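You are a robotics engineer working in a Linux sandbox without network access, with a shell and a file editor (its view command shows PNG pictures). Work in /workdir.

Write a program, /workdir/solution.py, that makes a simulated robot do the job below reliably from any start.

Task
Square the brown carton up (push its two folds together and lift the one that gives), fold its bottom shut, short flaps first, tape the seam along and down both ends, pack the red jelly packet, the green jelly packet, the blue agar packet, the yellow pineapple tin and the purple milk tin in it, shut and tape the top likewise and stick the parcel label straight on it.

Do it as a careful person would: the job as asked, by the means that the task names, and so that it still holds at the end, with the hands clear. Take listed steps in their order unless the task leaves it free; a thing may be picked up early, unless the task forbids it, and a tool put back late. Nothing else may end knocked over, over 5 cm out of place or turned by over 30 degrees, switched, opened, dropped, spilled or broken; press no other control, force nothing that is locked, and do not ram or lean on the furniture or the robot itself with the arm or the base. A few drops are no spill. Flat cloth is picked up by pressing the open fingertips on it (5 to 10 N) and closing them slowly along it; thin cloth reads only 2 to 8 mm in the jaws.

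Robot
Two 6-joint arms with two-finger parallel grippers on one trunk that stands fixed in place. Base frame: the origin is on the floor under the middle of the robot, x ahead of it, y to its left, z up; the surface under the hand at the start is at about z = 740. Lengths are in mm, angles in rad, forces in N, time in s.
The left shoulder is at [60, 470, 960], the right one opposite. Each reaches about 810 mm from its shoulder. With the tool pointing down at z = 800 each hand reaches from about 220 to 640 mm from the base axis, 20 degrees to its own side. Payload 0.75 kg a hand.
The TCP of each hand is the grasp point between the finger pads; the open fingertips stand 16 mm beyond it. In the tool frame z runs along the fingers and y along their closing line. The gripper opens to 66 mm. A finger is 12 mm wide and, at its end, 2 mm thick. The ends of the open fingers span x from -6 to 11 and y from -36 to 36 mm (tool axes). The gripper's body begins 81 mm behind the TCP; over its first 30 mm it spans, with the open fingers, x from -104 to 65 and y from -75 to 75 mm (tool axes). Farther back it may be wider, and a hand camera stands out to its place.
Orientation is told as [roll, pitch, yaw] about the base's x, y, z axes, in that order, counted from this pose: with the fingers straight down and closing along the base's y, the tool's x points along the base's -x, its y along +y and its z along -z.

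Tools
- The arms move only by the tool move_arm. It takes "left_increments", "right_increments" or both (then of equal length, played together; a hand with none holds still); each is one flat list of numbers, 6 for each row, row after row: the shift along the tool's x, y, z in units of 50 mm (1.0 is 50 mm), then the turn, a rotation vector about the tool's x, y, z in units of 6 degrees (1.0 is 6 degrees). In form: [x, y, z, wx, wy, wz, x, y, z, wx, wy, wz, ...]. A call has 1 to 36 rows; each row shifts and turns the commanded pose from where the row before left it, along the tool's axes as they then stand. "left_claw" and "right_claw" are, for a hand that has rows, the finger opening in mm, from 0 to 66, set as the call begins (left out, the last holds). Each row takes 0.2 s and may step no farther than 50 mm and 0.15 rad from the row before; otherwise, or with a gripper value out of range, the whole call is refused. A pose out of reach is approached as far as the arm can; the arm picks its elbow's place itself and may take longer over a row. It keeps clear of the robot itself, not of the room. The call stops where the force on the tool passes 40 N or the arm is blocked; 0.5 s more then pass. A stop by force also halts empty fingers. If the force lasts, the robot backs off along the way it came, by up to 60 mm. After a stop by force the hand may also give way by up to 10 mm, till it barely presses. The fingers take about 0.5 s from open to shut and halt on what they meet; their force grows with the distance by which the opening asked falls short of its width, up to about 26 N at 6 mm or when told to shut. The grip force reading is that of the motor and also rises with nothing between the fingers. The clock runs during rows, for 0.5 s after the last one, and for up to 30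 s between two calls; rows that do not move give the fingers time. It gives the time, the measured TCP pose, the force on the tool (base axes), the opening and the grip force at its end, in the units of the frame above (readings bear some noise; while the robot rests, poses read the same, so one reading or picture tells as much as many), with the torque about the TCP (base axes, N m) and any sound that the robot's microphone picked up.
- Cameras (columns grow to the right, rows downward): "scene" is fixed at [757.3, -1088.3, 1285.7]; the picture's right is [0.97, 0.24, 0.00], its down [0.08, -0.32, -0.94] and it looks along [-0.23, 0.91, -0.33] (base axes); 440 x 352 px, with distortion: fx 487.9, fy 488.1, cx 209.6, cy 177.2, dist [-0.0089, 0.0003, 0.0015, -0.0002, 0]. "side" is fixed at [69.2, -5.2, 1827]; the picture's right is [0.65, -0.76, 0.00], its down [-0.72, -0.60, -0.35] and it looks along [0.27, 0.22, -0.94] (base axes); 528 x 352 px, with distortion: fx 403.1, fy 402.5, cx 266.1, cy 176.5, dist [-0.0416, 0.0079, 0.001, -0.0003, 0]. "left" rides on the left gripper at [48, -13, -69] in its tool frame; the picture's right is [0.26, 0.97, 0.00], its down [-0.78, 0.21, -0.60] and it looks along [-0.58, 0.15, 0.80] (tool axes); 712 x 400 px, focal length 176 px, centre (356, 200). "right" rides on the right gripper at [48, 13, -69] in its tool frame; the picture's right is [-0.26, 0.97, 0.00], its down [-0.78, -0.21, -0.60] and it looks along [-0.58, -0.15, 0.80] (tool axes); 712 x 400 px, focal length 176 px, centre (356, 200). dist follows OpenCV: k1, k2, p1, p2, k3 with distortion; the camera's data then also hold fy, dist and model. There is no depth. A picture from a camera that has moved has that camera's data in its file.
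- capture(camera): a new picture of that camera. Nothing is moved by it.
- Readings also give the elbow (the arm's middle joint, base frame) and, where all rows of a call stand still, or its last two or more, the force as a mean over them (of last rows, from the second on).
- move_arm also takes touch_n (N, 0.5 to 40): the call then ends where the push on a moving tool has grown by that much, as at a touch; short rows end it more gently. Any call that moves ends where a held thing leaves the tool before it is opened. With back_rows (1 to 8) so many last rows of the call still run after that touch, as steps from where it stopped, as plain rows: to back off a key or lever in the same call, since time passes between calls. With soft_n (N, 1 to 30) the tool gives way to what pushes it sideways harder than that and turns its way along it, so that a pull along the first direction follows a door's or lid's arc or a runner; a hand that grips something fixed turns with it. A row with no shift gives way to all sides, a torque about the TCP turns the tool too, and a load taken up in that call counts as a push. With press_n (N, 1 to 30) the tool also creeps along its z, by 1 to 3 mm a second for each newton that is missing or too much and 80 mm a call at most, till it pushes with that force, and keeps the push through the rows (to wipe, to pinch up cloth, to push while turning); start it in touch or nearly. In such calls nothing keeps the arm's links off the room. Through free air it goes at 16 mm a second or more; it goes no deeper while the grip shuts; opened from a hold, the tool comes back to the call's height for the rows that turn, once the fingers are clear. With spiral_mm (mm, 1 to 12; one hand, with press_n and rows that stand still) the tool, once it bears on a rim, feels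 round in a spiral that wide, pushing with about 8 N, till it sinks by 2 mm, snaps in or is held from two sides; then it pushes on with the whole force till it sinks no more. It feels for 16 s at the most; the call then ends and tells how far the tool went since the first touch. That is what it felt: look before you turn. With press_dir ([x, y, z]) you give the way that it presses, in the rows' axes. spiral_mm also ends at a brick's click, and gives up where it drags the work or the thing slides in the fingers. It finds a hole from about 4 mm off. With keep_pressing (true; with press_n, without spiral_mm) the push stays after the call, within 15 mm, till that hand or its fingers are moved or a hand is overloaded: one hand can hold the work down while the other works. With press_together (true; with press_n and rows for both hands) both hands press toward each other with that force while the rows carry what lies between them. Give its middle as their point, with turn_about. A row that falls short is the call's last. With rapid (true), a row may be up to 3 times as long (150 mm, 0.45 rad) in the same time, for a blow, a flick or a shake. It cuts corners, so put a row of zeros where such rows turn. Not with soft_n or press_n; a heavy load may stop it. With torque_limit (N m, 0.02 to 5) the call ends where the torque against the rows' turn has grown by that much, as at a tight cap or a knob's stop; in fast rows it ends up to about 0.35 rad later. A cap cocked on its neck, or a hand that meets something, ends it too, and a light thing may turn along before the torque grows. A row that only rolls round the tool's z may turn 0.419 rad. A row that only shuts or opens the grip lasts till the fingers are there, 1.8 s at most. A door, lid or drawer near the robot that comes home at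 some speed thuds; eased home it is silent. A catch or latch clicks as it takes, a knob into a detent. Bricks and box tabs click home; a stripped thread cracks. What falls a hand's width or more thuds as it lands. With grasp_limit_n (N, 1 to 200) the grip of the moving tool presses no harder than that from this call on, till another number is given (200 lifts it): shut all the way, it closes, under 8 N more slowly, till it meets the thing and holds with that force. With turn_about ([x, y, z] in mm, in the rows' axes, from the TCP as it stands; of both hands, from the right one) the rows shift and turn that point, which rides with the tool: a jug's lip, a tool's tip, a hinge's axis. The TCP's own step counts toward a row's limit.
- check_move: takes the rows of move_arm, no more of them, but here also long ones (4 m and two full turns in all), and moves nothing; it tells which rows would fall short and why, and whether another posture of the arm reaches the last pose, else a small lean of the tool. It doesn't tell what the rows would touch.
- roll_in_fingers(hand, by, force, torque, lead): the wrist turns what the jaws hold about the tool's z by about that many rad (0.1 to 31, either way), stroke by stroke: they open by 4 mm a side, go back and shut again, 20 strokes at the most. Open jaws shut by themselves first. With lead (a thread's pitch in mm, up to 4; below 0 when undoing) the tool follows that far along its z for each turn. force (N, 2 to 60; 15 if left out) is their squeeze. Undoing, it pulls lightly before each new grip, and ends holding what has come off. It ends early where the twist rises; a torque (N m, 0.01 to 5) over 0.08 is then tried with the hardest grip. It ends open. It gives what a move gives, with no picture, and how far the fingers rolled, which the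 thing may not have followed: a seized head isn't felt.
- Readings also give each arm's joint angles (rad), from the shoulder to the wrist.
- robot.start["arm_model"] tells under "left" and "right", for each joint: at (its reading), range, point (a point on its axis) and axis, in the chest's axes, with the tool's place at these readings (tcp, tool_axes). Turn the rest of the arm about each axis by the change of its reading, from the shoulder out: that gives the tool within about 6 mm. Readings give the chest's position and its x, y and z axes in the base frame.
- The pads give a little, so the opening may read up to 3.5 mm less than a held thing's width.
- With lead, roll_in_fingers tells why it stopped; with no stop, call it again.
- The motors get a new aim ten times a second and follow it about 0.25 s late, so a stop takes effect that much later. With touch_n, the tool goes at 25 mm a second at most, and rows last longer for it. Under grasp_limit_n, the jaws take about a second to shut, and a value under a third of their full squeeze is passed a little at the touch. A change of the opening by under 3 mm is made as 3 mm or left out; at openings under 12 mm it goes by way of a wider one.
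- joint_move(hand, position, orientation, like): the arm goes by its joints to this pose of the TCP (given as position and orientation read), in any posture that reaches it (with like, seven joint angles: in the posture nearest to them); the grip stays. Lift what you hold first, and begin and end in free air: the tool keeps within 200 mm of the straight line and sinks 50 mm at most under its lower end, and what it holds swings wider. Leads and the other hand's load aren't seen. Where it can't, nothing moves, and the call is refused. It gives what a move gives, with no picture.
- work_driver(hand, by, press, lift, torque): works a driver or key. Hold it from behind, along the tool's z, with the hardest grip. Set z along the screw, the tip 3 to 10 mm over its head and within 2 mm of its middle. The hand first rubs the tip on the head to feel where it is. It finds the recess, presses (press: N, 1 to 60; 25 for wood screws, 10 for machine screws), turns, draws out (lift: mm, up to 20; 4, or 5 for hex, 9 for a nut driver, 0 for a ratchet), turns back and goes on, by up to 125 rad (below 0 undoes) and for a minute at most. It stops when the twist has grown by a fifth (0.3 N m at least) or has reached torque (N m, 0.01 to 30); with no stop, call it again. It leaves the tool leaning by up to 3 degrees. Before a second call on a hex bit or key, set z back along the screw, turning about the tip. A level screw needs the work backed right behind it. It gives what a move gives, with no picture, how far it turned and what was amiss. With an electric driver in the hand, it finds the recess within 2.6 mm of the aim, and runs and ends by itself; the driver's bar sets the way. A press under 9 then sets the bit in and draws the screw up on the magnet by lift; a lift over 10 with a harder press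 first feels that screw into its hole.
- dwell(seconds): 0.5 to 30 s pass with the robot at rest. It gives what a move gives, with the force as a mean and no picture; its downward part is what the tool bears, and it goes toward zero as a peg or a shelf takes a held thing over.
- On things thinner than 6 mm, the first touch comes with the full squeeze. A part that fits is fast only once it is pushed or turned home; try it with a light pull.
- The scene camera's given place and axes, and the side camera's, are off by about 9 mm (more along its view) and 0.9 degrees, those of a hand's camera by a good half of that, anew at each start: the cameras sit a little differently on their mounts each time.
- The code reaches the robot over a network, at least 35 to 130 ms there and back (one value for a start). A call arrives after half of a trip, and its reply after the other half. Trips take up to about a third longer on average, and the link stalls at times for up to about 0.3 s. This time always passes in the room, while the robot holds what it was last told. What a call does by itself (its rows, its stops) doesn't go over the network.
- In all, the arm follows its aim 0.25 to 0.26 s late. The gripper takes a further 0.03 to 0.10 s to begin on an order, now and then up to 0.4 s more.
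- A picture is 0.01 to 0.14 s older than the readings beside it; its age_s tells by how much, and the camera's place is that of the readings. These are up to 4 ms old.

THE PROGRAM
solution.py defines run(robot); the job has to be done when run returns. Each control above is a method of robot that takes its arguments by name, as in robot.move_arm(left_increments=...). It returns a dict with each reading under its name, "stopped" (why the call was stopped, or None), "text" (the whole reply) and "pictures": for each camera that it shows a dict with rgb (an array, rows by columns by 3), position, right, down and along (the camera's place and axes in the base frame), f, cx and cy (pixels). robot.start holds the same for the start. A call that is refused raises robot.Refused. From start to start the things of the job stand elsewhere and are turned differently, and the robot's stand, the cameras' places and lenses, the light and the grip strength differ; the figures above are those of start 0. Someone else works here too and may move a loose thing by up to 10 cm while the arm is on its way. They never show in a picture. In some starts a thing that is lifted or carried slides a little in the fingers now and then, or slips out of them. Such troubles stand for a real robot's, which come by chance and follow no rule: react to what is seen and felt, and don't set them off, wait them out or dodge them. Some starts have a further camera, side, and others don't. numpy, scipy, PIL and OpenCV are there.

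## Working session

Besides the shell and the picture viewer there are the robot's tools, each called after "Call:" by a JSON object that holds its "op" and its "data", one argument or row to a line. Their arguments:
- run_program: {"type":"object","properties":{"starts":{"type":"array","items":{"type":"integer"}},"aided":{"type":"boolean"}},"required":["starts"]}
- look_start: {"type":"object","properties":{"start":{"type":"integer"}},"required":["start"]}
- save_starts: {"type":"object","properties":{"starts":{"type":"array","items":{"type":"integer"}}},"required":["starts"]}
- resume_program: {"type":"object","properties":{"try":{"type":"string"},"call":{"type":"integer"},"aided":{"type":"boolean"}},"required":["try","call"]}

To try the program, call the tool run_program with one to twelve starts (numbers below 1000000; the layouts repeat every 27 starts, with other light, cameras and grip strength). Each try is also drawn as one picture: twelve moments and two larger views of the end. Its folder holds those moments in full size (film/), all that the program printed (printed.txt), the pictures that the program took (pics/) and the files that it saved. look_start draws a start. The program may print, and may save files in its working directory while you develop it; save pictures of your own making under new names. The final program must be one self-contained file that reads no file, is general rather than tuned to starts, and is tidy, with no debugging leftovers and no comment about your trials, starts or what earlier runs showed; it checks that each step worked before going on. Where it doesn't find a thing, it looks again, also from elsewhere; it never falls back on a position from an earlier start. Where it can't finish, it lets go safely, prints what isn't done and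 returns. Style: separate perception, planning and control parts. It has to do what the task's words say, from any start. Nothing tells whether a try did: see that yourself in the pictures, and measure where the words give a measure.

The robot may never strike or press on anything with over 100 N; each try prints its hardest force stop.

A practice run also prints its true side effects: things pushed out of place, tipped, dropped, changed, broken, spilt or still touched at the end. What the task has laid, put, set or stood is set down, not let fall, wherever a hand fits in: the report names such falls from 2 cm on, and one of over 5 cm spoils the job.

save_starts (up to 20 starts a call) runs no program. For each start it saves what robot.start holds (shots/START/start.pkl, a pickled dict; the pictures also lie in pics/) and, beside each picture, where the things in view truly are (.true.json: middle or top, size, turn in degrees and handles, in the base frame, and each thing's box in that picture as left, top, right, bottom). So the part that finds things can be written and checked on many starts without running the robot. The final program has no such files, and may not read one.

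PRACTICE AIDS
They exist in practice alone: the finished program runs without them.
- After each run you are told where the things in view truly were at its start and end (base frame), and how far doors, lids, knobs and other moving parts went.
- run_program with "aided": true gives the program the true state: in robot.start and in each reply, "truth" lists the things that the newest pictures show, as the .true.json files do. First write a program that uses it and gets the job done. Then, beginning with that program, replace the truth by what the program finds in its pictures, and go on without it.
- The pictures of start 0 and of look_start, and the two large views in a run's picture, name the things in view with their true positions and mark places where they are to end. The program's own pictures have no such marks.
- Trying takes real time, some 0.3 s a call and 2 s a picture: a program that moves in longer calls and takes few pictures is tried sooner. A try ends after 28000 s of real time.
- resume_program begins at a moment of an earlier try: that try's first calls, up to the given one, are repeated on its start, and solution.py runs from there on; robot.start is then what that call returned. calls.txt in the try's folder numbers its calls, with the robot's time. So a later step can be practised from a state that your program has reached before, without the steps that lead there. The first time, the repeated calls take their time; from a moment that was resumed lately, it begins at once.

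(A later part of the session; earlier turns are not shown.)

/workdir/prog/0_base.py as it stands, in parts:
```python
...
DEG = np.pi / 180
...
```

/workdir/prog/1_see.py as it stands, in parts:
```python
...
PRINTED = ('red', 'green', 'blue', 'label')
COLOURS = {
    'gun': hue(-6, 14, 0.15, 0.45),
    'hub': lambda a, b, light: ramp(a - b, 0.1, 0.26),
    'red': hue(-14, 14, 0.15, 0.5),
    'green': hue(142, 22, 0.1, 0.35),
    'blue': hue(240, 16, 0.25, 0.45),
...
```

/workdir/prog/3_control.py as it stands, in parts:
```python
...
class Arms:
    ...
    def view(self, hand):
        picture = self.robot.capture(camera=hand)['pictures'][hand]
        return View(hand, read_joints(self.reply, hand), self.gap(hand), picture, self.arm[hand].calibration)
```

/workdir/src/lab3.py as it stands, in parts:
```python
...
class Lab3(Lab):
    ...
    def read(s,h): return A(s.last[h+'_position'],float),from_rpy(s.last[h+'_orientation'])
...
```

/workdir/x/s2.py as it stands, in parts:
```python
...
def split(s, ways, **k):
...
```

```bash
cd /workdir; cat prog/1_see.py | head -420
```

```text
# ======================================================================================
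# Perception
# ======================================================================================

# ---- Cameras -------------------------------------------------------------------------

FINGERS_OPEN = ([(0, 116), (130, 130), (305, 136), (322, 160), (190, 400), (0, 400)],
                [(404, 168), (430, 166), (520, 220), (640, 236), (712, 280), (712, 400), (450, 400)])
FINGERS_ANY = ([(0, 116), (130, 130), (330, 136), (712, 190), (712, 400), (0, 400)],)
CALIBRATION_SPREAD = np.r_[[0.6 * DEG] * 3, [2 * DEG] * 3, [4.0] * 3, [0.35 * DEG] * 3]
VIEW_SPREAD = np.r_[[0.4] * 3, [0.08 * DEG] * 3]


class Calibration:
    """Per hand: six joint offsets, the camera's shift and turn on its mount, and its tint."""

    def __init__(self):
        self.values = {hand: np.zeros(12) for hand in HANDS}
        self.tint = {hand: np.zeros(2) for hand in HANDS}
        self.light = dict.fromkeys(HANDS, 180.0)

    def joints(self, hand):
        return self.values[hand][:6]


class View:
    """One picture of a hand camera, with the joint readings that go with it."""

    def __init__(self, hand, q, gap, picture, calibration):
        self.hand, self.q, self.calibration = hand, q, calibration
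        self.rgb = np.asarray(picture['rgb'], np.float32)
        self.f, self.centre = picture['f'], vec(picture['cx'], picture['cy']) - 0.5
        read = forward(hand, q)
        axes = np.column_stack([picture['right'], picture['down'], picture['along']])
        self.mount_p = read.R.T @ (vec(*picture['position']) - read.p)
        self.mount_R = read.R.T @ Rotation.from_matrix(axes).as_matrix()
        self.free = np.ones(self.rgb.shape[:2], np.uint8)
        for outline in FINGERS_OPEN if gap > 63 else FINGERS_ANY:
            cv2.fillPoly(self.free, [np.array(outline, np.int32)], 0)
        if hand == 'right':
            self.free = self.free[:, ::-1].copy()
        smooth = cv2.GaussianBlur(self.rgb, (0, 0), 0.8) + 3
        self.bright = smooth.max(2)
        self.chroma = np.log(smooth[..., :2] / smooth[..., 1:])
        self.maps = {}
        self.place()

    def place(self):
        values = self.calibration.values[self.hand]
        self.tool = forward(self.hand, self.q + values[:6])
        self.p = self.tool.p + self.tool.R @ (self.mount_p + values[6:9])
        self.R = self.tool.R @ turn(values[9:]) @ self.mount_R

    def twist_by_calibration(self):
        return np.hstack([self.tool.jacobian(self.p), np.kron(np.eye(2), self.tool.R)])

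    def project(self, points):
        """Pixels of points; what lies behind the camera lands far outside the picture."""
        seen = (points - self.p) @ self.R
        depth = seen[..., 2:]
        return np.where(depth > 10, self.centre + self.f * seen[..., :2] / np.maximum(depth, 10), -1e4)

    def rays(self, pixels):
        return np.c_[(pixels - self.centre) / self.f, np.ones(len(pixels))] @ self.R.T

    def shows(self, pixels):
        height, width = self.free.shape
        column, row = np.rint(np.clip(pixels, -1, 9999)).astype(int).T
        inside = (column > 0) & (row > 0) & (column < width - 1) & (row < height - 1)
        return (inside & (self.free[row * inside, column * inside] > 0)).T

    def colour(self, kind):
        """For each pixel, from 0 to 1, how much it looks like this kind of surface."""
        if kind not in self.maps:
            a, b = np.moveaxis(self.chroma - self.calibration.tint[self.hand].astype(np.float32), 2, 0)
            value = COLOURS[kind](a, b, self.bright / self.calibration.light[self.hand]).astype(np.float32)
            if kind in PRINTED:
                value = cv2.morphologyEx(value, cv2.MORPH_CLOSE, np.ones((5, 5), np.uint8))
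            self.maps[kind] = value
        return self.maps[kind]

    def sample(self, image, pixels):
        return map_coordinates(image, [pixels[..., 1], pixels[..., 0]], order=1, mode='nearest')

    def colour_at(self, kind, points):
        """The colour's values at points, and which of them are in view."""
        pixels = self.project(points)
        return self.sample(self.colour(kind), pixels), self.shows(pixels)


# ---- Colours: a = log(red / green) and b = log(green / blue), both less the table's ----

def ramp(value, zero, one):
    return np.clip((value - zero) / (one - zero), 0, 1)


def brownness(a, b, light, most):
    along, off = (0.135 * a + 0.2 * b) / 0.0582, np.abs(0.2 * a - 0.135 * b) / 0.241
    return (ramp(along, 0.15, 0.8) * ramp(along, most + 0.5, most) * ramp(light, 0.1, 0.16)
            * ramp(off - 0.05 * along, 0.08, 0.04))


def hue(direction, width, weak, strong):
    """A colour that lies within width degrees of a direction in the plane of a and b."""
    def likeness(a, b, light):
        along, off = a * cos(direction) + b * sin(direction), b * cos(direction) - a * sin(direction)
        return (ramp(along, weak, strong) * ramp(np.abs(off) - along * np.tan(width * DEG), 0.08, 0.02)
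                * ramp(light, 0.05, 0.1))
    return likeness


def whiteness(a, b, light):
    """Cool and bright, and not much duller than its like close by, as a sheen on the feeder is."""
    white = ramp(light, 0.38, 0.6) * ramp(a + b, -0.06, -0.14) * ramp(np.hypot(a, b), 0.4, 0.3)
    brightest = cv2.dilate(cv2.blur(light * white, (5, 5)), np.ones((31, 31), np.uint8))
    return white * ramp(light / (brightest + 0.01), 0.55, 0.75)


PRINTED = ('red', 'green', 'blue', 'label')
COLOURS = {
    'gun': hue(-6, 14, 0.15, 0.45),
    'hub': lambda a, b, light: ramp(a - b, 0.1, 0.26),
    'red': hue(-14, 14, 0.15, 0.5),
    'green': hue(142, 22, 0.1, 0.35),
    'blue': hue(240, 16, 0.25, 0.45),
    'yellow': hue(79, 10, 0.2, 0.5),
    'purple': hue(-62, 20, 0.15, 0.35),
    'label': whiteness,
    'pale': lambda a, b, light: np.log(light + 0.05) - 3 * np.hypot(a + 0.08, b + 0.08),
    'card': lambda a, b, light: brownness(a, b, light, 1.7),
    'taped card': lambda a, b, light: brownness(a, b, light, 6.0),
    'tape': lambda a, b, light: (brownness(a, b, light, 6.0) - brownness(a, b, light, 2.2)) * ramp(light, 0.3, 0.5),
    'robot': lambda a, b, light: ramp(light, 0.45, 0.35) * ramp(a + b, 0.2, 0.05),
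}


def measure_tint(views):
    """The table's colour and brightness as these views of one camera show it."""
    points = np.array([(x, y, TABLE) for x in range(320, 680, 12) for y in range(-500, 500, 12)], float)
    found = []
    for view in views:
        pixels = view.project(points)
        column, row = pixels[view.shows(pixels)].astype(int).T
        found.append(np.c_[view.chroma[row, column], view.bright[row, column]])
    found = np.concatenate(found)
    found = found[found[:, 2] > 0.6 * np.percentile(found[:, 2], 70)]
    warmth = found[:, 0] + found[:, 1]
    table = found[np.abs(warmth - np.percentile(warmth, 35)) < 0.1]
    return np.median(table[:, :2], axis=0), float(np.median(table[:, 2]))


# ---- Shapes: a model is a list of (prism, axes, place) ---------------------------------

class Prism:
    """A convex outline, counter-clockwise in x and y, drawn out along z.

    One that isn't coloured only hides what lies behind it.
    """

    def __init__(self, outline, low, high, spacing, coloured=True):
        self.coloured = coloured
        outline = np.array(outline, float)
        n = len(outline)
        sides = np.roll(outline, -1, 0) - outline
        outward = np.c_[sides[:, 1], -sides[:, 0], np.zeros(n)] / np.linalg.norm(sides, axis=1)[:, None]
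        self.normals = np.vstack([outward, -Z, Z])
        self.offsets = np.r_[(outward[:, :2] * outline).sum(1), -low, high]
        points, directions, faces = [], [], []
        for i in range(n):
            a, b = outline[i], outline[(i + 1) % n]
            for start, end, pair in ((vec(*a, low), vec(*b, low), (i, n)),
                                     (vec(*a, high), vec(*b, high), (i, n + 1)),
                                     (vec(*a, low), vec(*a, high), (i, (i - 1) % n))):
                count = int(round(np.linalg.norm(end - start) / spacing))
                points += [start + (end - start) * (k + 0.5) / count for k in range(count)]
                directions += [unit(end - start)] * count
                faces += [pair] * count
        self.points, self.directions, self.faces = map(np.array, (points, directions, faces))

    def rim(self, eye):
        """Which edge points lie on the outline as seen from eye."""
        facing = self.normals @ eye > self.offsets
        return (facing[self.faces[:, 0]] != facing[self.faces[:, 1]]) & self.coloured

    def depth(self, eye, rays):
        """How far along each ray it is met; infinite where it isn't."""
        slope = rays @ self.normals.T
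        reach = (self.offsets - self.normals @ eye) / np.where(np.abs(slope) < 1e-9, 1e-9, slope)
        enter = np.where(slope < 0, reach, 0).max(1)
        return np.where(enter < np.where(slope >= 0, reach, np.inf).min(1), enter, np.inf)


def block(xs, ys, zs, spacing=6.0, coloured=True):
    corners = [(xs[0], ys[0]), (xs[1], ys[0]), (xs[1], ys[1]), (xs[0], ys[1])]
    return Prism(corners, *zs, spacing, coloured)


def drum(radius, zs, x=0.0, y=0.0, coloured=True):
    corners = [(x + radius * cos(a), y + radius * sin(a)) for a in range(0, 360, 10)]
    return Prism(corners, *zs, radius * 10 * DEG, coloured)


def standing(shapes, spot, height=0.0):
    return [(shape, about(Z, spot.yaw), spot.at(height=height)) for shape in shapes]


def depth_of(model, eye, rays):
    return np.min([shape.depth((eye - p) @ R, rays @ R) for shape, R, p in model], axis=0)


# The carton: inner length and width, board, flap length, and the hinges' heights over its middle.
LENGTH, WIDTH, BOARD, FLAP = 210.0, 150.0, 3.5, 75.5
LONG_HINGE, SHORT_HINGE = 45.5, 42.0
HALF_LENGTH, HALF_WIDTH = LENGTH / 2 + BOARD, WIDTH / 2 + BOARD
STANDING, SITTING, FLOOR = LONG_HINGE + FLAP, LONG_HINGE + BOARD / 2, 2 * BOARD
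WALLS = [block((0, side), (-BOARD, 0), (-hinge, hinge))
         for side, hinge in ((LENGTH, LONG_HINGE), (WIDTH, SHORT_HINGE))]
FLAPS = [block((4, side - 4), (-BOARD / 2, BOARD / 2), (0, FLAP)) for side in (LENGTH, WIDTH)]


def carton(spot, middle, shear=90.0, flaps=(0, 0, 0, 0)):
    """The carton with its middle so high over the table, or lying on a long wall (None).

    flaps are the upper ones' angles, inward from upright: near, right, far and left.
    """
    across = WIDTH * vec(cos(shear), sin(shear), 0)
    corners = [-X * LENGTH / 2, X * LENGTH / 2, X * LENGTH / 2 + across, -X * LENGTH / 2 + across]
    if middle is None:
        R, p = about(Z, spot.yaw) @ about(X, 90), spot.at(height=BOARD + 1)
    else:
        R = about(Z, spot.yaw)
        p = spot.at(height=middle) - R @ across / 2
    model = []
    for i, (corner, way) in enumerate(zip(corners, (0, shear, 180, 180 + shear))):
        wall, hinge = R @ about(Z, way), (LONG_HINGE, SHORT_HINGE)[i % 2]
        start = p + R @ corner
        model.append((WALLS[i % 2], wall, start))
        model.append((FLAPS[i % 2], wall @ about(X, -flaps[i]), start + wall @ vec(0, -BOARD / 2, hinge)))
        model.append((FLAPS[i % 2], wall @ about(X, -90 if middle == SITTING else 180),
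                      start + wall @ vec(0, -BOARD / 2, -hinge)))
    return model


# The tape gun, in its own axes: x along the handle toward the roller, z along the roll's axle.
GUN_END, GUN_AXIS, HUB, ROLLER = 153.0, 29.0, (39, 27), vec(144, -33, -5)
GUN_SWAP = 168.0  # between a flipped and an unflipped gun whose handles lie in the same place
HANDLE = Prism([(10.2, -12), (10.2, 12), (7.5, 15), (-7.5, 15), (-10.2, 12), (-10.2, -12), (-7.5, -15),
                (7.5, -15)], -148.5, -19, 4.0)
GUN_PARTS = [drum(36.5, (25.5, 26), *HUB), drum(53, (-25, 24), *HUB, coloured=False),
             block((-40, 100), (-16, 46), (-29, -26), coloured=False)]


def gun(R, p):
    return [(HANDLE, R @ np.column_stack([Y, Z, X]), p)] + [(shape, R, p) for shape in GUN_PARTS]


def lying_gun(spot, flipped):
    """The gun with its roller ahead along the spot's u, or turned end over end."""
    return gun(about(Z, spot.yaw) @ about(Y, 180 * flipped), spot.at(height=GUN_AXIS))


@dataclass(frozen=True)
class Hold:
    """How the gun lies in the fingers: its angle to them, and its middle in the tool's axes."""
    tilt: float
    x: float
    z: float

    @property
    def R(self):
        return about(Y, self.tilt - 90)

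    @property
    def roller(self):
        return vec(self.x, 0, self.z) + self.R @ ROLLER

    def model(self, tool):
        return gun(tool.R @ self.R, tool.p + tool.R @ vec(self.x, 0, self.z))


USUAL_HOLD = Hold(53.0, 47.0, 40.0)


@dataclass(frozen=True)
class Good:
    """A thing to be packed; a tin has the radius of its lid's coloured middle."""
    name: str
    length: float
    width: float
    height: float
    lid: float = 0.0

    @property
    def kind(self):
        return self.name.split()[0]

    def shapes(self):
        x, y, z = self.length / 2, self.width / 2, self.height
        if self.lid:
            return [drum(self.lid, (z - 0.5, z))]
        return [block((-x, x), (-0.42 * y, y), (z - 0.5, z), 3), block((-x, 0.5 - x), (-y, y), (0, z), 3),
                block((x - 0.5, x), (-y, y), (0, z), 3),
                block((1 - x, x - 1), (1 - y, y - 1), (0, z - 1), coloured=False)]


GOODS = (Good('red jelly packet', 75, 50, 30), Good('green jelly packet', 75, 50, 30),
         Good('blue agar packet', 70, 42, 24), Good('yellow pineapple tin', 52, 52, 36, lid=22.7),
         Good('purple milk tin', 48, 48, 34, lid=21.5))
LABEL_LENGTH, LABEL_WIDTH, FEEDER = 114.0, 76.0, 75.0
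LABEL = [block((-LABEL_LENGTH / 2, LABEL_LENGTH / 2), (-LABEL_WIDTH / 2, LABEL_WIDTH / 2), (-0.2, 0), 4)]


# ---- Fitting a model's outline to pictures ---------------------------------------------

@dataclass
class Outline:
    """Points on a model's outline in one view."""
    part: np.ndarray
    local: np.ndarray
    pixels: np.ndarray
    outward: np.ndarray

    def points(self, model):
        R, p = (np.array([piece[i] for piece in model]) for i in (1, 2))
        return np.einsum('nij,nj->ni', R[self.part], self.local) + p[self.part]


def outline_of(view, model):
    """The outline of a model's coloured parts, as far as it is in view."""
    coloured, others = ([piece for piece in model if piece[0].coloured == flag] for flag in (True, False))
    rims = [shape.rim((view.p - p) @ R) for shape, R, p in model]
    part = np.concatenate([np.full(rim.sum(), i) for i, rim in enumerate(rims)])
    local = np.concatenate([shape.points[rim] for (shape, _, _), rim in zip(model, rims)])
    along = np.concatenate([shape.directions[rim] @ R.T for (shape, R, _), rim in zip(model, rims)])
    points = Outline(part, local, None, None).points(model)
    pixels = view.project(points)
    tangent = view.project(points + along) - pixels
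    size = np.linalg.norm(tangent, axis=1)
    keep = np.flatnonzero(view.shows(pixels) & (size > 0.1) & (size < 30))
    normal = tangent[keep, ::-1] * (1, -1) / size[keep, None]
    ahead, behind = (depth_of(coloured, view.p, view.rays(pixels[keep] + k * normal)) < np.inf
                     for k in (0.7, -0.7))
    normal[ahead] *= -1
    good = (ahead != behind) & (depth_of(coloured, view.p, view.rays(pixels[keep] + 3 * normal)) == np.inf)
    if others:
        good &= depth_of(others, view.p, points[keep] - view.p) > 0.98
    keep = keep[good]
    return Outline(part[keep], local[keep], pixels[keep], normal[good])


def find_edges(view, outline, kind, reach):
    """How far outward of each outline point the colour ends, and how clearly (0 to 1)."""
    offsets = np.arange(-reach - 3, reach + 4)
    line = outline.pixels[:, None] + offsets[:, None] * outline.outward[:, None]
    inside = view.sample(view.colour(kind), line)
    barred = ~view.shows(line)
    if kind != 'label':
        barred |= view.sample(view.colour('robot'), line) > 0.5
    score = (inside[:, :-6] + inside[:, 1:-5] - inside[:, 5:-1] - inside[:, 6:]) / 2
    score += 0.3 * (inside[:, 2:-4] - inside[:, 4:-2])
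    score[barred[:, :-6] | barred[:, 6:]] = 0
    best = (score * (1 - 0.4 * np.abs(offsets[3:-3]) / reach)).argmax(1)
    rows = np.arange(len(best))
    near = line[rows[:, None], best[:, None] + np.arange(7)]
    colours = np.stack([view.sample(view.rgb[..., c], near) for c in range(3)], axis=-1)
    colours = np.concatenate([colours, np.full((len(best), 7, 1), 14.0)], axis=-1)
    pure = colours[:, [0, 6]]
    mix = np.linalg.solve(pure @ pure.transpose(0, 2, 1) + 1e-3 * np.eye(2), pure @ colours.transpose(0, 2, 1))
    share = np.clip(mix[:, 0] / np.maximum(mix.sum(1), 0.05), 0, 1)
    shift = offsets[3:-3][best] - 2.5 + share[:, 1:6].sum(1)
    hidden = barred[:, reach:reach + 7].any(1)
    return shift, ramp(score[rows, best], 0.3, 0.8), hidden


def pixel_gradient(view, points, direction):
    """How the pixel of each point moves along its direction as the point moves."""
    seen = (points - view.p) @ view.R
    depth = seen[:, 2:]
    return (view.f * np.c_[direction, -(direction * seen[:, :2]).sum(1) / depth[:, 0]] / depth) @ view.R.T


@dataclass
class Fit:
    values: np.ndarray
    spread: np.ndarray
    match: float
    count: int

    @property
    def spot(self):
        return Spot(*self.values[:3])


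def fit(views, build, start, spread, kind, reaches=(8, 5, 3, 3), calibration=None):
    """Move the values of build(values) till its outline lies on the colour's edges.

    With a calibration, that is fitted too. match is the share of the outline that is found.
    """
    start, n = np.array(start, float), len(start)
    values = start.copy()
    prior = np.r_[spread, CALIBRATION_SPREAD, CALIBRATION_SPREAD] if calibration else np.array(spread, float)
    for reach in reaches:
        model = build(values)
        nudged = [build(values + 0.05 * e) for e in np.eye(n)]
        systems, seen = [], 0
        for view in views:
            outline = outline_of(view, model)
            if len(outline.part) < 3:
                continue
            shift, clear, hidden = find_edges(view, outline, kind, reach)
            seen += (~hidden | (clear > 0)).sum()
            points = outline.points(model)
            gradient = pixel_gradient(view, points, outline.outward)
            by_camera = -np.c_[gradient, np.cross(points - view.p, gradient)]
            J = np.zeros((len(points), len(prior)))
            for i, other in enumerate(nudged):
                J[:, i] = (gradient * (outline.points(other) - points)).sum(1) / 0.05
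            if calibration:
                first = n + 12 * HANDS.index(view.hand)
```

```bash
cd /workdir; sed -n 420,680p prog/1_see.py
```

```text
                first = n + 12 * HANDS.index(view.hand)
                J[:, first:first + 12] = by_camera @ view.twist_by_calibration()
            systems.append((J * prior, by_camera * VIEW_SPREAD, shift, clear))
        gone = np.r_[values - start, *calibration.values.values()] if calibration else values - start
        change, covariance, errors = solve_robustly(systems, gone / prior, max(0.6, reach / 5))
        change *= prior
        values += change[:n]
        if calibration:
            for i, hand in enumerate(HANDS):
                calibration.values[hand] += change[n + 12 * i:n + 12 * i + 12]
            for view in views:
                view.place()
    found = int((errors < 1.5).sum())
    return Fit(values, (np.sqrt(np.diag(covariance)) * prior)[:n], found / max(seen, 1), found)


def solve_robustly(systems, gone, scale):
    """Least squares that lets strays go and lets each camera lie a little off its place."""
    errors = [np.zeros(len(system[2])) for system in systems]
    for width in (8 * scale, 3 * scale, 1.5 * scale, scale, scale):
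        H, g, kept = np.eye(len(gone)), -gone, []
        for (J, C, shift, clear), error in zip(systems, errors):
            weight = clear / (1 + (error / width) ** 2) ** 2 / (1.3 * scale) ** 2
            Jw, Cw = J.T * weight, C.T * weight
            own = np.linalg.solve(Cw @ C + np.eye(6), Cw)
            H = H + Jw @ J - Jw @ C @ (own @ J)
            g = g + Jw @ shift - Jw @ C @ (own @ shift)
            kept.append(own)
        change = np.linalg.solve(H, g)
        errors = [left - C @ (own @ left) for (J, C, shift, _), own in zip(systems, kept)
                  for left in [shift - J @ change]]
    errors = [np.where(system[3] > 0, np.abs(error), 99) for system, error in zip(systems, errors)]
    return change, np.linalg.inv(H), np.concatenate(errors + [[]])


# ---- Finding things --------------------------------------------------------------------

CELL, SEARCH_RADIUS = 2.0, 160.0


def plan_of(views, kind, height, near=None):
    """The colour on a level plane, from -0.5 to 0.5, and 0 where no view shows it."""
    reach = SEARCH_RADIUS + 180
    xs, ys = ((200, 760), (-760, 760)) if near is None else ((c - reach, c + reach) for c in (near.x, near.y))
    x, y = np.meshgrid(np.arange(*xs, CELL), np.arange(*ys, CELL))
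    points = np.stack([x, y, np.full_like(x, TABLE + height)], -1)
    total, weights = np.zeros((2, *x.shape))
    for view in views:
        value, shown = view.colour_at(kind, points)
        weight = shown * max(view.p[2] - TABLE - height, 1) ** 1.5 / np.linalg.norm(points - view.p, axis=-1) ** 2.5
        total += (value - 0.5) * weight
        weights += weight
    return points, (total / np.maximum(weights, 1e-12)).astype(np.float32)


def footprint(model):
    """A model at the origin, seen from above, as a pattern: plus inside, minus around it."""
    coloured = [piece for piece in model if piece[0].coloured]
    size = max(np.linalg.norm((shape.points @ R.T + p)[:, :2], axis=1).max() for shape, R, p in coloured)
    steps = CELL * np.arange(-(size // CELL) - 8, size // CELL + 9)
    x, y = np.meshgrid(steps, steps)
    rays = np.c_[x.ravel(), y.ravel(), np.full(x.size, -1e5)]
    inside = (depth_of(coloured, Z * (TABLE + 1e5), rays) < np.inf).reshape(x.shape).astype(np.uint8)
    around = cv2.dilate(inside, cv2.getStructuringElement(cv2.MORPH_ELLIPSE, (15, 15))) - inside
    return (inside / inside.sum() - around / around.sum()).astype(np.float32)


def likely_spots(views, build, kind, height, near=None, yaws=range(-180, 180, 10), avoid=None):
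    """Where the model's footprint fits the colour best: up to three spots, the likeliest first."""
    points, plan = plan_of(views, kind, height, near)
    pattern = footprint(build(Spot(0, 0, 0)))
    middle = (len(pattern) // 2,) * 2
    scores = np.array([cv2.filter2D(plan, -1, cv2.warpAffine(pattern, cv2.getRotationMatrix2D(middle, -yaw, 1),
                                                             pattern.shape), borderType=cv2.BORDER_CONSTANT)
                       for yaw in yaws])
    best = scores.max(0)

    def within(spot, radius):
        return np.hypot(points[..., 0] - spot.x, points[..., 1] - spot.y) < radius
    if near:
        best[~within(near, SEARCH_RADIUS)] = 0
    if avoid:
        best[within(avoid, 170)] = 0
    spots, least = [], max(0.15, 0.6 * best.max())
    while len(spots) < 3 and best.max() > least:
        cell = np.unravel_index(best.argmax(), best.shape)
        spots.append(Spot(*points[cell][:2], yaws[scores[:, cell[0], cell[1]].argmax()]))
        best[within(spots[-1], 30)] = 0
    return spots


def best_fit(views, build, guesses, spread, kind, reaches=(12, 8, 5, 3, 3), least=0.6):
    """The best of the fits that begin at these guesses, or None where none is convincing."""
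    fits = [fit(views, build, guess, spread, kind, reaches) for guess in guesses]
    fits = [f for f in fits if f.match >= least and f.count >= 20 and f.spread[:2].max() < 4]
    return max(fits, key=lambda f: f.match * f.count ** 0.2, default=None)


@dataclass(frozen=True)
class Sought:
    """A thing on the table: its model at a spot, its colour and the height of its top."""
    name: str
    build: Callable
    kind: str
    height: float
    yaws: range = range(-90, 90, 6)

    def guess(self, views, near=None, avoid=None):
        return likely_spots(views, self.build, self.kind, self.height, near, self.yaws, avoid)

    def find(self, views, near):
        found = best_fit(views, lambda v: self.build(Spot(*v)), map(astuple, self.guess(views, near)),
                         (10, 10, 10), self.kind, (7, 5, 3, 3))
        return found and found.spot


def sought_gun(flipped):
    return Sought('tape gun', lambda spot: lying_gun(spot, flipped), 'gun', GUN_AXIS + 15)


def sought_good(good, floor=0.0):
    shapes = good.shapes()
    return Sought(good.name, lambda spot: standing(shapes, spot, floor), good.kind, floor + good.height,
                  range(1) if good.lid else range(-180, 0, 10))


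def sought_label(height=FEEDER, yaws=range(-48, 49, 6)):
    return Sought('label', lambda spot: standing(LABEL, spot, height), 'label', height, yaws)


SOUGHT_CARTON = Sought('carton', lambda spot: carton(spot, None, 2.0), 'card', 8, range(-180, 0, 6))


def find_good(views, good, near):
    """A packet's colour leaves out a pale stripe, which may run along either side."""
    sought = sought_good(good)
    spot = sought.find(views, near)
    if spot is None or good.lid:
        return spot
    turned = spot.shifted(v=0.29 * good.width, yaw=180)

    def paleness(s):
        stripe = np.array([s.at(u, v * good.width, good.height) for u in range(-28, 29, 4) for v in (-0.42, -0.3)])
        return sum(np.median(view.colour_at('pale', stripe)[0]) for view in views)
    if paleness(turned) > paleness(spot):
        spot = fit(views, lambda v: sought.build(Spot(*v)), astuple(turned), (5, 5, 5), good.kind, (4, 3, 3)).spot
    return replace(spot, yaw=wrap(spot.yaw, -90, 180))


def find_gun(views, near, flipped):
    """The gun's spot and whether it lies flipped: unflipped, it shows its hub beyond the handle."""
    for state in (False, True):
        spot = sought_gun(state).find(views, near.shifted(u=GUN_SWAP * (flipped - state)))
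        if spot:
            unflipped = spot.shifted(u=GUN_SWAP * state)
            if coloured_at(views, 'hub', unflipped.at(*HUB, GUN_AXIS + 26), 22) > 0.6:
                return unflipped, False
            if state and spot.at(-HUB[0], HUB[1])[0] > TABLE_EDGE:
                return spot, True
    return None


def coloured_at(views, kind, point, radius):
    """What share of a level ring round a point has the colour."""
    ring = np.array([point + radius * vec(cos(a), sin(a), 0) for a in range(0, 360, 20)])
    values = np.concatenate([value[shown] for value, shown in (view.colour_at(kind, ring) for view in views)])
    return (values > 0.5).mean() if len(values) else 0.0


def find_hold(views, tool):
    found = best_fit(views, lambda v: Hold(*v).model(tool), [astuple(USUAL_HOLD)], (8, 10, 10), 'gun',
                     (20, 12, 8, 5, 3, 3), 0.5)
    return found and Hold(*found.values)


def calibrate(views, calibration):
    """Fit the arms' and the cameras' errors to the flat carton; gives its spot, or None."""
    for hand in HANDS:
        calibration.values[hand][:] = 0
    for view in views:
        view.place()
    for hand in HANDS:
        calibration.tint[hand], calibration.light[hand] = measure_tint([v for v in views if v.hand == hand])
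    for spot in SOUGHT_CARTON.guess(views)[:1]:
        found = fit(views, lambda v: SOUGHT_CARTON.build(Spot(*v)), astuple(spot), (30, 30, 10),
                    'card', (30, 24, 16, 10, 6, 4, 3, 3), calibration=calibration)
        if found.match > 0.75:
            return found.spot
    return None


def find_lying(views, near, shear):
    """The carton on a long wall: values are that wall's spot and the shear."""
    guesses = [(*astuple(near), guess) for guess in (shear, 80, 55, 25)]
    guesses += [(*astuple(spot), 2) for spot in SOUGHT_CARTON.guess(views, near)[:1]]
    return best_fit(views, lambda v: carton(Spot(*v[:3]), None, v[3]), guesses, (20, 20, 10, 15), 'card',
                    (24, 16, 10, 6, 4, 3), 0.7)


def find_box(views, guess, middle, looks, kind):
    """The opened carton near a guess: values are its spot, its shear and its upper flaps' angles.

    looks are the ways in which those flaps may stand.
    """
    def build(v):
        return carton(Spot(*v[:3]), middle, v[3], v[4:])

    def search(spots, least):
        return best_fit(views, build, [(*astuple(spot), 90, *flaps) for spot in spots for flaps in looks],
                        (20, 20, 10, 8, *[12] * 4), kind, (24, 16, 10, 6, 4, 3), least)
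    around = [guess.shifted(50 * cos(a), 50 * sin(a), 15 * cos(3 * a)) for a in range(0, 360, 60)]
    return search([guess], 0.76) or search([guess.shifted(yaw=a) for a in (0, -20, 20)] + around, 0.66)


# ---- Telling whether a step has worked -------------------------------------------------

def shows_in_box(views, good, spot):
    """Whether a solid patch of the good's colour lies within the box's walls."""
    cells = np.array([[spot.at(u, v, FLOOR + good.height) for u in range(-100, 101, 4)] for v in range(-70, 71, 4)])
    patches = (((value > 0.7) & shown).astype(np.uint8) for value, shown in
               (view.colour_at(good.kind, cells) for view in views))
    return any(cv2.morphologyEx(patch, cv2.MORPH_OPEN, np.ones((3, 3), np.uint8)).sum() > 28 for patch in patches)


def stands_out(views, here, beside, normal):
    """Whether a face has another colour at some of its points than beside them."""
    for view in views:
        pixels = [view.project(np.array(points)) for points in (here, beside)]
        pixels = [p[view.shows(p)] for p in pixels]
        if unit(view.p - here[0]) @ normal > 0.2 and min(map(len, pixels)) > 3:
            a, b = (np.log(np.median(view.rgb[tuple(np.rint(p).astype(int).T[::-1])], axis=0) + 3) for p in pixels)
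            if np.linalg.norm(a - b) > 0.12:
                return True
    return False


def shows_tape(views, spot, top):
    """Whether the middle of a level face has the tape's colour."""
    points = np.array([spot.at(u, v, top) for u in range(-60, 61, 10) for v in (-10, 10)])
    tape = np.concatenate([value[shown] for value, shown in (view.colour_at('tape', points) for view in views)])
    return (tape > 0.5).sum() > len(tape) / 2


def seam_is_taped(views, spot, top):
    """Whether tape lies on both long flaps, all along the seam."""
    def patch(u, vs):
        return [spot.at(u + du, v, top) for du in range(-15, 16, 5) for v in vs]
    return all(stands_out(views, patch(u, (side * 6, side * 10)), patch(u, (side * 46, side * 54)), Z)
               for u in (-80, -40, 0, 40, 80) for side in (-1, 1))


def ends_are_taped(views, spot, top):
    def patch(end, vs):
        return [spot.at(end * HALF_LENGTH, v, top - under) for under in range(14, 29, 2) for v in vs]
    return all(stands_out(views, patch(end, (-10, 0, 10)), patch(end, (-54, -44, 44, 54)), end * spot.U)
               for end in (-1, 1))
```

```bash
cd /workdir; cat dev/survey.py; cat dev/harness.py
```

```text
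def run(robot):
    R=Spy(robot); cal=Calibration(); arms=Arms(R,cal)
    for h in HANDS: arms.jump(h, SURVEY[0]*(MIRROR if h=='left' else 1))
    R.tag='survey'
    for q in SURVEY:
        arms.move({h:at_joints(h,q) for h in HANDS},step=40,spin=8,hold=1,claw=66)
        for h in HANDS: arms.view(h)
    T=R.truth
    def look(h,c,Q,d,tag):
        R.tag=tag
        try: arms.move({h:Way(c-Q@vec(*d),Q)},step=40,spin=8,hold=1); arms.view(h)
        except Trouble as e: log('skip',tag,e)
    g=T['red tape gun']; c=vec(*g['centre']); S=Spot(c[0],c[1],g['yaw'])
    look('right',c,aim(g['yaw'],0),(30,0,190),'gun')
    look('right',S.at(-90,-17,30),aim(g['yaw'],0),(0,0,100),'gun')
    c=vec(*T['purple milk tin']['centre'])
    look('right',c,aim(-30,0),(45,0,110),'purple'); look('right',c,aim(-30,0),(0,0,70),'purple')
    arms.shift('right',Z*150)
    for n,tilt in (('red jelly packet',28),('green jelly packet',28),('blue agar packet',8),('yellow pineapple tin',8)):
        t=T[n]; c=vec(*t['centre']); Q=aim(-80 if 'tin' in n else t['yaw'],tilt)
        look('left',c,Q,(30,0,170),n.split()[0]); look('left',c,Q,(0,0,105),n.split()[0]); arms.shift('left',Z*70)
    t=T['parcel label']; c=vec(*t['centre'])
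    look('left',c,aim(t['yaw']+90,15),(40,0,120),'label')

# ---------------------------------------------------------------- development harness
import os, pickle, glob, time, builtins
np.set_printoptions(precision=1, suppress=True, linewidth=220)
def log(*a):
    if os.getcwd().startswith('/workdir/runs'):
        with open('log.txt', 'a') as f: builtins.print(*a, file=f)
    else: builtins.print(*a)
class Spy:
    def __init__(s, robot, n=0):
        s.r = robot; s.start = robot.start; s.n = n; s.Refused = robot.Refused; s.last = robot.start
        s.truth = {t['name']: t for t in robot.start.get('truth', [])}; s.seen = dict(s.truth); s.tag = ''; s.pic = 0
    def __getattr__(s, name):
        def call(**k):
            r = getattr(s.r, name)(**k); s.n += 1
            if name == 'capture':
                s.seen = {t['name']: t for t in r.get('truth', [])}; s.truth.update(s.seen)
                c = k['camera']; p = r['pictures'][c]
                with open('views.pkl', 'ab') as f:
                    pickle.dump(dict(n=s.n, cam=c, tag=s.tag, seen=s.seen, reply={a: b for a, b in s.last.items() if a not in ('pictures', 'truth', 'text', 'arm_model')}, pic={a: b for a, b in p.items() if a != 'rgb'}), f)
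            else: s.last = r
            return r
        return call
_move = Arms.move
def _logged(s, ways, *a, **k):
    err = None
    try: _move(s, ways, *a, **k)
    except Stopped as e: err = e
    r = s.reply; out = []
    for h in ways:
        P = s.pose(h); w = ways[h][-1] if isinstance(ways[h], list) else ways[h]
        out.append(f"{h[0]} {np.round(P.p).astype(int)} e{np.round(P.p - w.p).astype(int)} F{np.round(r[h + '_force']).astype(int)} g{r[h + '_finger_gap']:.0f}/{r[h + '_finger_force']:.0f}")
    log(f"#{s.robot.n} {s.robot.tag}", ' | '.join(out).replace('[ ', '[').replace('  ', ' ').replace('  ', ' '), r.get('heard') or '', 'STOP ' + str(err)[:110] if err else '')
    if err: raise err
Arms.move = _logged
def fmt(x):
    if isinstance(x, Spot): return '(%.0f,%.0f,%.0f)' % astuple(x)
    if isinstance(x, Fit): return f'{np.round(x.values).astype(int)} m{x.match:.2f} n{x.count} s{x.spread[:3].max():.1f}'
    return str(x)
_bf = best_fit
def best_fit(views, build, guesses, spread, kind, *a, **k):
    f = _bf(views, build, guesses, spread, kind, *a, **k); log('   fit', kind, fmt(f)); return f
WATCH = None
def carton_truth(T):
    t = T.get('brown carton') or dict(centre='', yaw=0, tilt='')
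    g = lambda n: '%.0f' % T[n]['now'] if n in T else '?'
    return f"{t['centre']} y{t['yaw']:.0f} t{t['tilt']} sh {g('brown carton right wall')} " + ' '.join(e[0] + ':' + ','.join(g(f'brown carton {w} {e} flap') for w in ('front', 'right', 'back', 'left')) for e in ('bottom', 'top'))
def peek(R, cam='scene'):
    R.capture(camera=cam); T = R.seen
    log('      T', carton_truth(T) if 'gun' not in R.tag else '', *[f"{n}{t['centre']} y{t['yaw']} t{t['tilt']}" for n, t in T.items() if WATCH and any(w in n for w in WATCH) and 'centre' in t and 'yaw' in t])
PEEK = set()
_mv = Arms.move
def _peeking(s, *a, **k):
    try: _mv(s, *a, **k)
    finally:
        if s.robot.tag in PEEK: peek(s.robot)
Arms.move = _peeking
_lg = Job.let_go
def _let_go(s):
    import sys; log('   LETGO', repr(sys.exc_info()[1])[:100]); _lg(s)
Job.let_go = _let_go
def _watch(name):
    f = globals()[name]
    def g(*a, **k):
        r = f(*a, **k)
        if not r if name != 'shows_tape' else r: log('   CHECK', name, r)
        return r
    globals()[name] = g
for _n in 'shows_in_box seam_is_taped ends_are_taped shows_tape fit_to_tape'.split(): _watch(_n)
def fingerprint(r): return np.r_[r['time'], r['left_position'], r['right_position']]
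def develop(robot, stages, resume=None):
    R = Spy(robot); job = Job(R)
    if robot.start['time'] > 0:
        best = None
        for f in sorted(glob.glob('/workdir/runs/*/after_*.pkl'))[-400:]:
            st = pickle.load(open(f, 'rb'))
            if 'print' in st: d = np.abs(st['print'] - fingerprint(robot.start)).sum()
            else:
                try: d = 0.3 + abs(float(open(os.path.dirname(f) + '/calls.txt').readlines()[st['n'] - 1].split()[1]) - robot.start['time'])
                except Exception: continue
            if best is None or d < best[0]: best = (d, f, st)
        d, f, state = best; done = f.split('after_')[1][:-4]; log('RESUMED', f[14:], round(d, 2))
        if d > 2: print('NO MATCH', d); return
        if done in stages: stages = stages[stages.index(done) + 1:]
        R.n = state['n']; job.calibration.__dict__.update(state['cal'])
        for k, v in state['job'].items(): setattr(job, k, thaw(v))
        for h in HANDS:
            a = job.arms.arm[h]; a.command, q, push, a.drag, load = state['arm'][h]; a.goal = Row(q, push); a.load = Load(*load)
    for name in stages:
        R.tag = name
        try: getattr(job, name.rstrip('12'))()
        except Trouble as e:
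            log('TROUBLE', name, repr(e)); print('TROUBLE', name, repr(e)); peek(R); return job
        log('DONE', name, R.n, carton_truth(R.truth)); print(name, R.n, end='; ')
        pickle.dump(dict(n=R.n, print=fingerprint(R.last), cal=job.calibration.__dict__, job={k: freeze(v) for k, v in job.__dict__.items() if k not in ('arms', 'calibration', 'views', 'set_down')},
                         arm={h: (a.command, a.goal.q, a.goal.push, a.drag, astuple(a.load)) for h, a in job.arms.arm.items()}), open(f'after_{name}.pkl', 'wb'))
    return job
def freeze(v):
    if isinstance(v, Box): return ('Box', (freeze(v.spot), v.middle))
    if isinstance(v, (Spot, Good, Hold)): return (type(v).__name__, astuple(v))
    if isinstance(v, dict): return ('dict', [(freeze(a), freeze(b)) for a, b in v.items()])
    return ('raw', v)
def thaw(v):
    if v[0] == 'Box': return Box(thaw(v[1][0]), v[1][1])
    return v[1] if v[0] == 'raw' else {thaw(a): thaw(b) for a, b in v[1]} if v[0] == 'dict' else globals()[v[0]](*v[1])
```

```bash
cd /workdir; python3 - <<'Q'
p='prog/1_see.py'; s=open(p).read()
s=s.replace("self.rgb = np.asarray(picture['rgb'], np.float32)","self.rgb = np.asarray(picture['rgb'], np.uint8)")
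s=s.replace("""        smooth = cv2.GaussianBlur(self.rgb, (0, 0), 0.8) + 3
        self.bright = smooth.max(2)
        self.chroma = np.log(smooth[..., :2] / smooth[..., 1:])
        self.maps = {}
""","""        self.maps = {}
""")
s=s.replace('''    def colour(self, kind):
        """For each pixel, from 0 to 1, how much it looks like this kind of surface."""
        if kind not in self.maps:
            a, b = np.moveaxis(self.chroma - self.calibration.tint[self.hand].astype(np.float32), 2, 0)
            value = COLOURS[kind](a, b, self.bright / self.calibration.light[self.hand]).astype(np.float32)
            if kind in PRINTED:
                value = cv2.morphologyEx(value, cv2.MORPH_CLOSE, np.ones((5, 5), np.uint8))
            self.maps[kind] = value
        return self.maps[kind]

    def sample(self, image, pixels):
        return map_coordinates(image, [pixels[..., 1], pixels[..., 0]], order=1, mode='nearest')
''','''    def tones(self):
        """For each pixel: log(red / green), log(green / blue) and the brightness."""
        red, green, blue = cv2.split(cv2.GaussianBlur(self.rgb.astype(np.float32), (0, 0), 0.8) + 3)
        return np.log(red / green), np.log(green / blue), np.maximum(np.maximum(red, green), blue)

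    def colour(self, kind):
        """For each pixel, from 0 to 1, how much it looks like this kind of surface."""
        if kind not in self.maps:
            a, b, bright = self.tones()
            tint, light = self.calibration.tint[self.hand].astype(np.float32), self.calibration.light[self.hand]
            value = COLOURS[kind](a - tint[0], b - tint[1], bright / light).astype(np.float32)
            if kind in PRINTED:
                value = cv2.morphologyEx(value, cv2.MORPH_CLOSE, np.ones((5, 5), np.uint8))
            self.maps = dict([*self.maps.items(), (kind, value)][-MAPS_KEPT:])
        return self.maps[kind]

    def sample(self, image, pixels):
        return map_coordinates(image, [pixels[..., 1], pixels[..., 0]], np.float32, order=1, mode='nearest')
''')
s=s.replace("found.append(np.c_[view.chroma[row, column], view.bright[row, column]])","found.append(np.column_stack([tone[row, column] for tone in view.tones()]))")
s=s.replace("VIEW_SPREAD = np.r_[[0.4] * 3, [0.08 * DEG] * 3]\n","VIEW_SPREAD = np.r_[[0.4] * 3, [0.08 * DEG] * 3]\nMAPS_KEPT = 2\n")
open(p,'w').write(s)
Q
grep -n "chroma\|\.bright" prog/*.py dev/*.py; python3 x/mem.py 200
```

```text
start peak 10 MB now 10 cpu 0.0
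imports peak 83 MB now 84 cpu 0.7
22 views peak 112 MB now 112 cpu 0.9
calibrate peak 209 MB now 182 cpu 4.4
Spot(x=np.float64(465.5663748953917), y=np.float64(182.95607770545945), yaw=np.float64(-89.34522630709724)) {'left': array([ 0.  , -0.  ,  0.01, -0.01, -0.  ,  0.01, -5.99, -0.67,  6.51, -0.  ,  0.  ,  0.  ]), 'right': array([ 0.  ,  0.  , -0.  ,  0.  ,  0.01, -0.07, -4.17,  2.59,  0.89,  0.  , -0.  , -0.  ])}
gun peak 227 MB now 227 cpu 5.8
Spot(x=np.float64(460.0), y=np.float64(-178.0), yaw=12)
Spot(x=np.float64(528.0), y=np.float64(472.0), yaw=-12)
label peak 227 MB now 228 cpu 6.7
Spot(x=np.float64(332.0), y=np.float64(434.0), yaw=-90)
red jelly packet peak 228 MB now 228 cpu 7.6
Spot(x=np.float64(410.0), y=np.float64(396.0), yaw=-80)
green jelly packet peak 228 MB now 228 cpu 8.6
Spot(x=np.float64(418.0), y=np.float64(542.0), yaw=-110)
blue agar packet peak 228 MB now 228 cpu 9.8
Spot(x=np.float64(318.0), y=np.float64(554.0), yaw=0)
yellow pineapple tin peak 228 MB now 228 cpu 10.6
Spot(x=np.float64(380.0), y=np.float64(-296.0), yaw=0)
purple milk tin peak 228 MB now 228 cpu 11.5
```

View /workdir/runs/111_start1010/film.png

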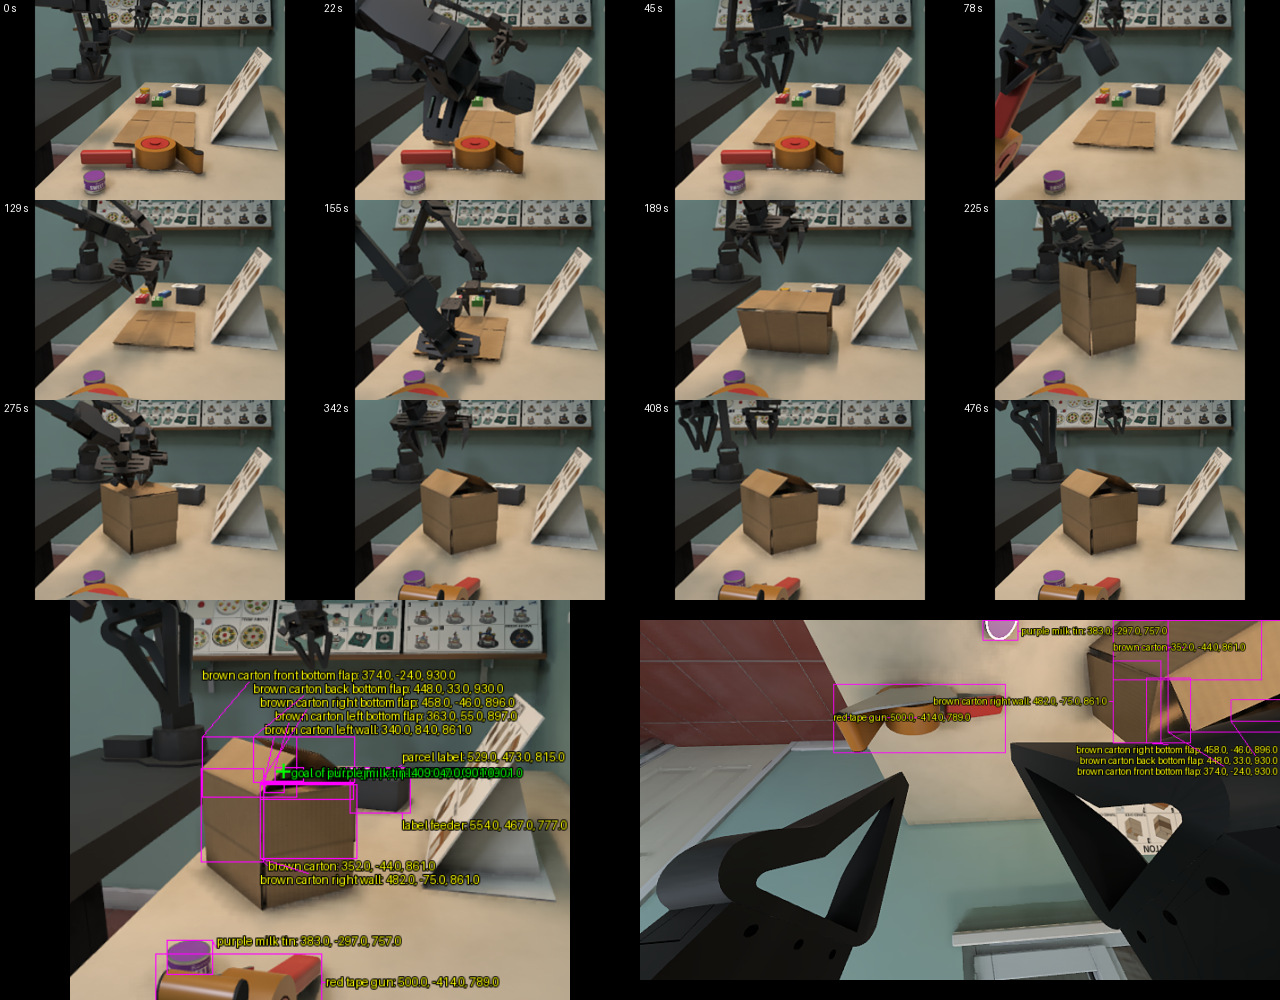

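```bash
cd /workdir; sed -n 118,175p runs/111_start1010/calls.txt | paste - - - ; ls runs/111_start1010/pics | grep png | tr '\n' ' '
```

```text
118 299.7 s move_arm	119 301.5 s move_arm	120 307.7 s move_arm
121 309.9 s move_arm	122 310.2 s capture	123 312.4 s move_arm
124 312.6 s capture	125 314.9 s move_arm	126 315.2 s capture
127 317.1 s move_arm	128 319.7 s move_arm	129 324.1 s move_arm
130 326.3 s move_arm	131 327.8 s move_arm	132 330.6 s move_arm
133 332.2 s move_arm	134 334.0 s move_arm	135 336.0 s joint_move
136 338.0 s move_arm	137 339.4 s joint_move	138 342.3 s move_arm
139 342.6 s capture	140 342.9 s capture	141 347.1 s move_arm
142 347.3 s capture	143 350.4 s move_arm	144 350.6 s capture
145 353.6 s move_arm	146 353.9 s capture	147 356.7 s move_arm
148 356.9 s capture	149 360.0 s move_arm	150 360.2 s capture
151 362.8 s move_arm	152 363.0 s capture	153 367.1 s move_arm
154 367.3 s capture	155 367.6 s capture	156 369.9 s move_arm
157 370.1 s capture	158 370.5 s capture	159 372.7 s move_arm
160 373.0 s capture	161 373.4 s capture	162 377.4 s move_arm
163 377.6 s capture	164 380.3 s move_arm	165 380.6 s capture
166 386.6 s move_arm	167 386.9 s capture	168 389.7 s move_arm
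169 389.9 s capture	170 392.9 s move_arm	171 393.1 s capture
172 395.8 s move_arm	173 396.0 s capture	174 399.2 s move_arm
175 399.5 s capture		
000_left.png 000_right.png 000_scene.png 000_side.png 004_left.png 005_right.png 008_left.png 009_right.png 011_left.png 012_right.png 015_left.png 016_right.png 018_left.png 019_right.png 022_left.png 023_right.png 025_left.png 026_right.png 029_left.png 030_right.png 032_left.png 033_right.png 036_left.png 037_right.png 040_left.png 041_right.png 045_right.png 063_right.png 067_left.png 068_right.png 076_left.png 077_right.png 097_left.png 098_right.png 116_left.png 117_right.png 126_left.png 127_right.png 135_left.png 136_right.png 138_right.png 149_left.png 151_left.png 153_left.png 168_left.png 169_right.png 171_right.png 173_right.png 175_right.png 177_right.png 179_right.png 182_right.png 184_left.png 185_right.png 187_left.png 188_right.png 190_left.png 191_right.png 193_right.png 195_right.png 198_right.png 200_right.png 202_right.png 204_right.png 206_right.png 208_right.png 211_left.png 212_right.png 214_left.png 215_right.png 217_left.png 218_right.png 220_right.png 222_right.png 224_right.png 227_right.png 229_right.png 231_right.png 233_right.png 235_right.png 237_left.png 238_right.png 240_left.png 241_right.png 244_left.png 245_right.png 247_right.png 249_right.png 
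```

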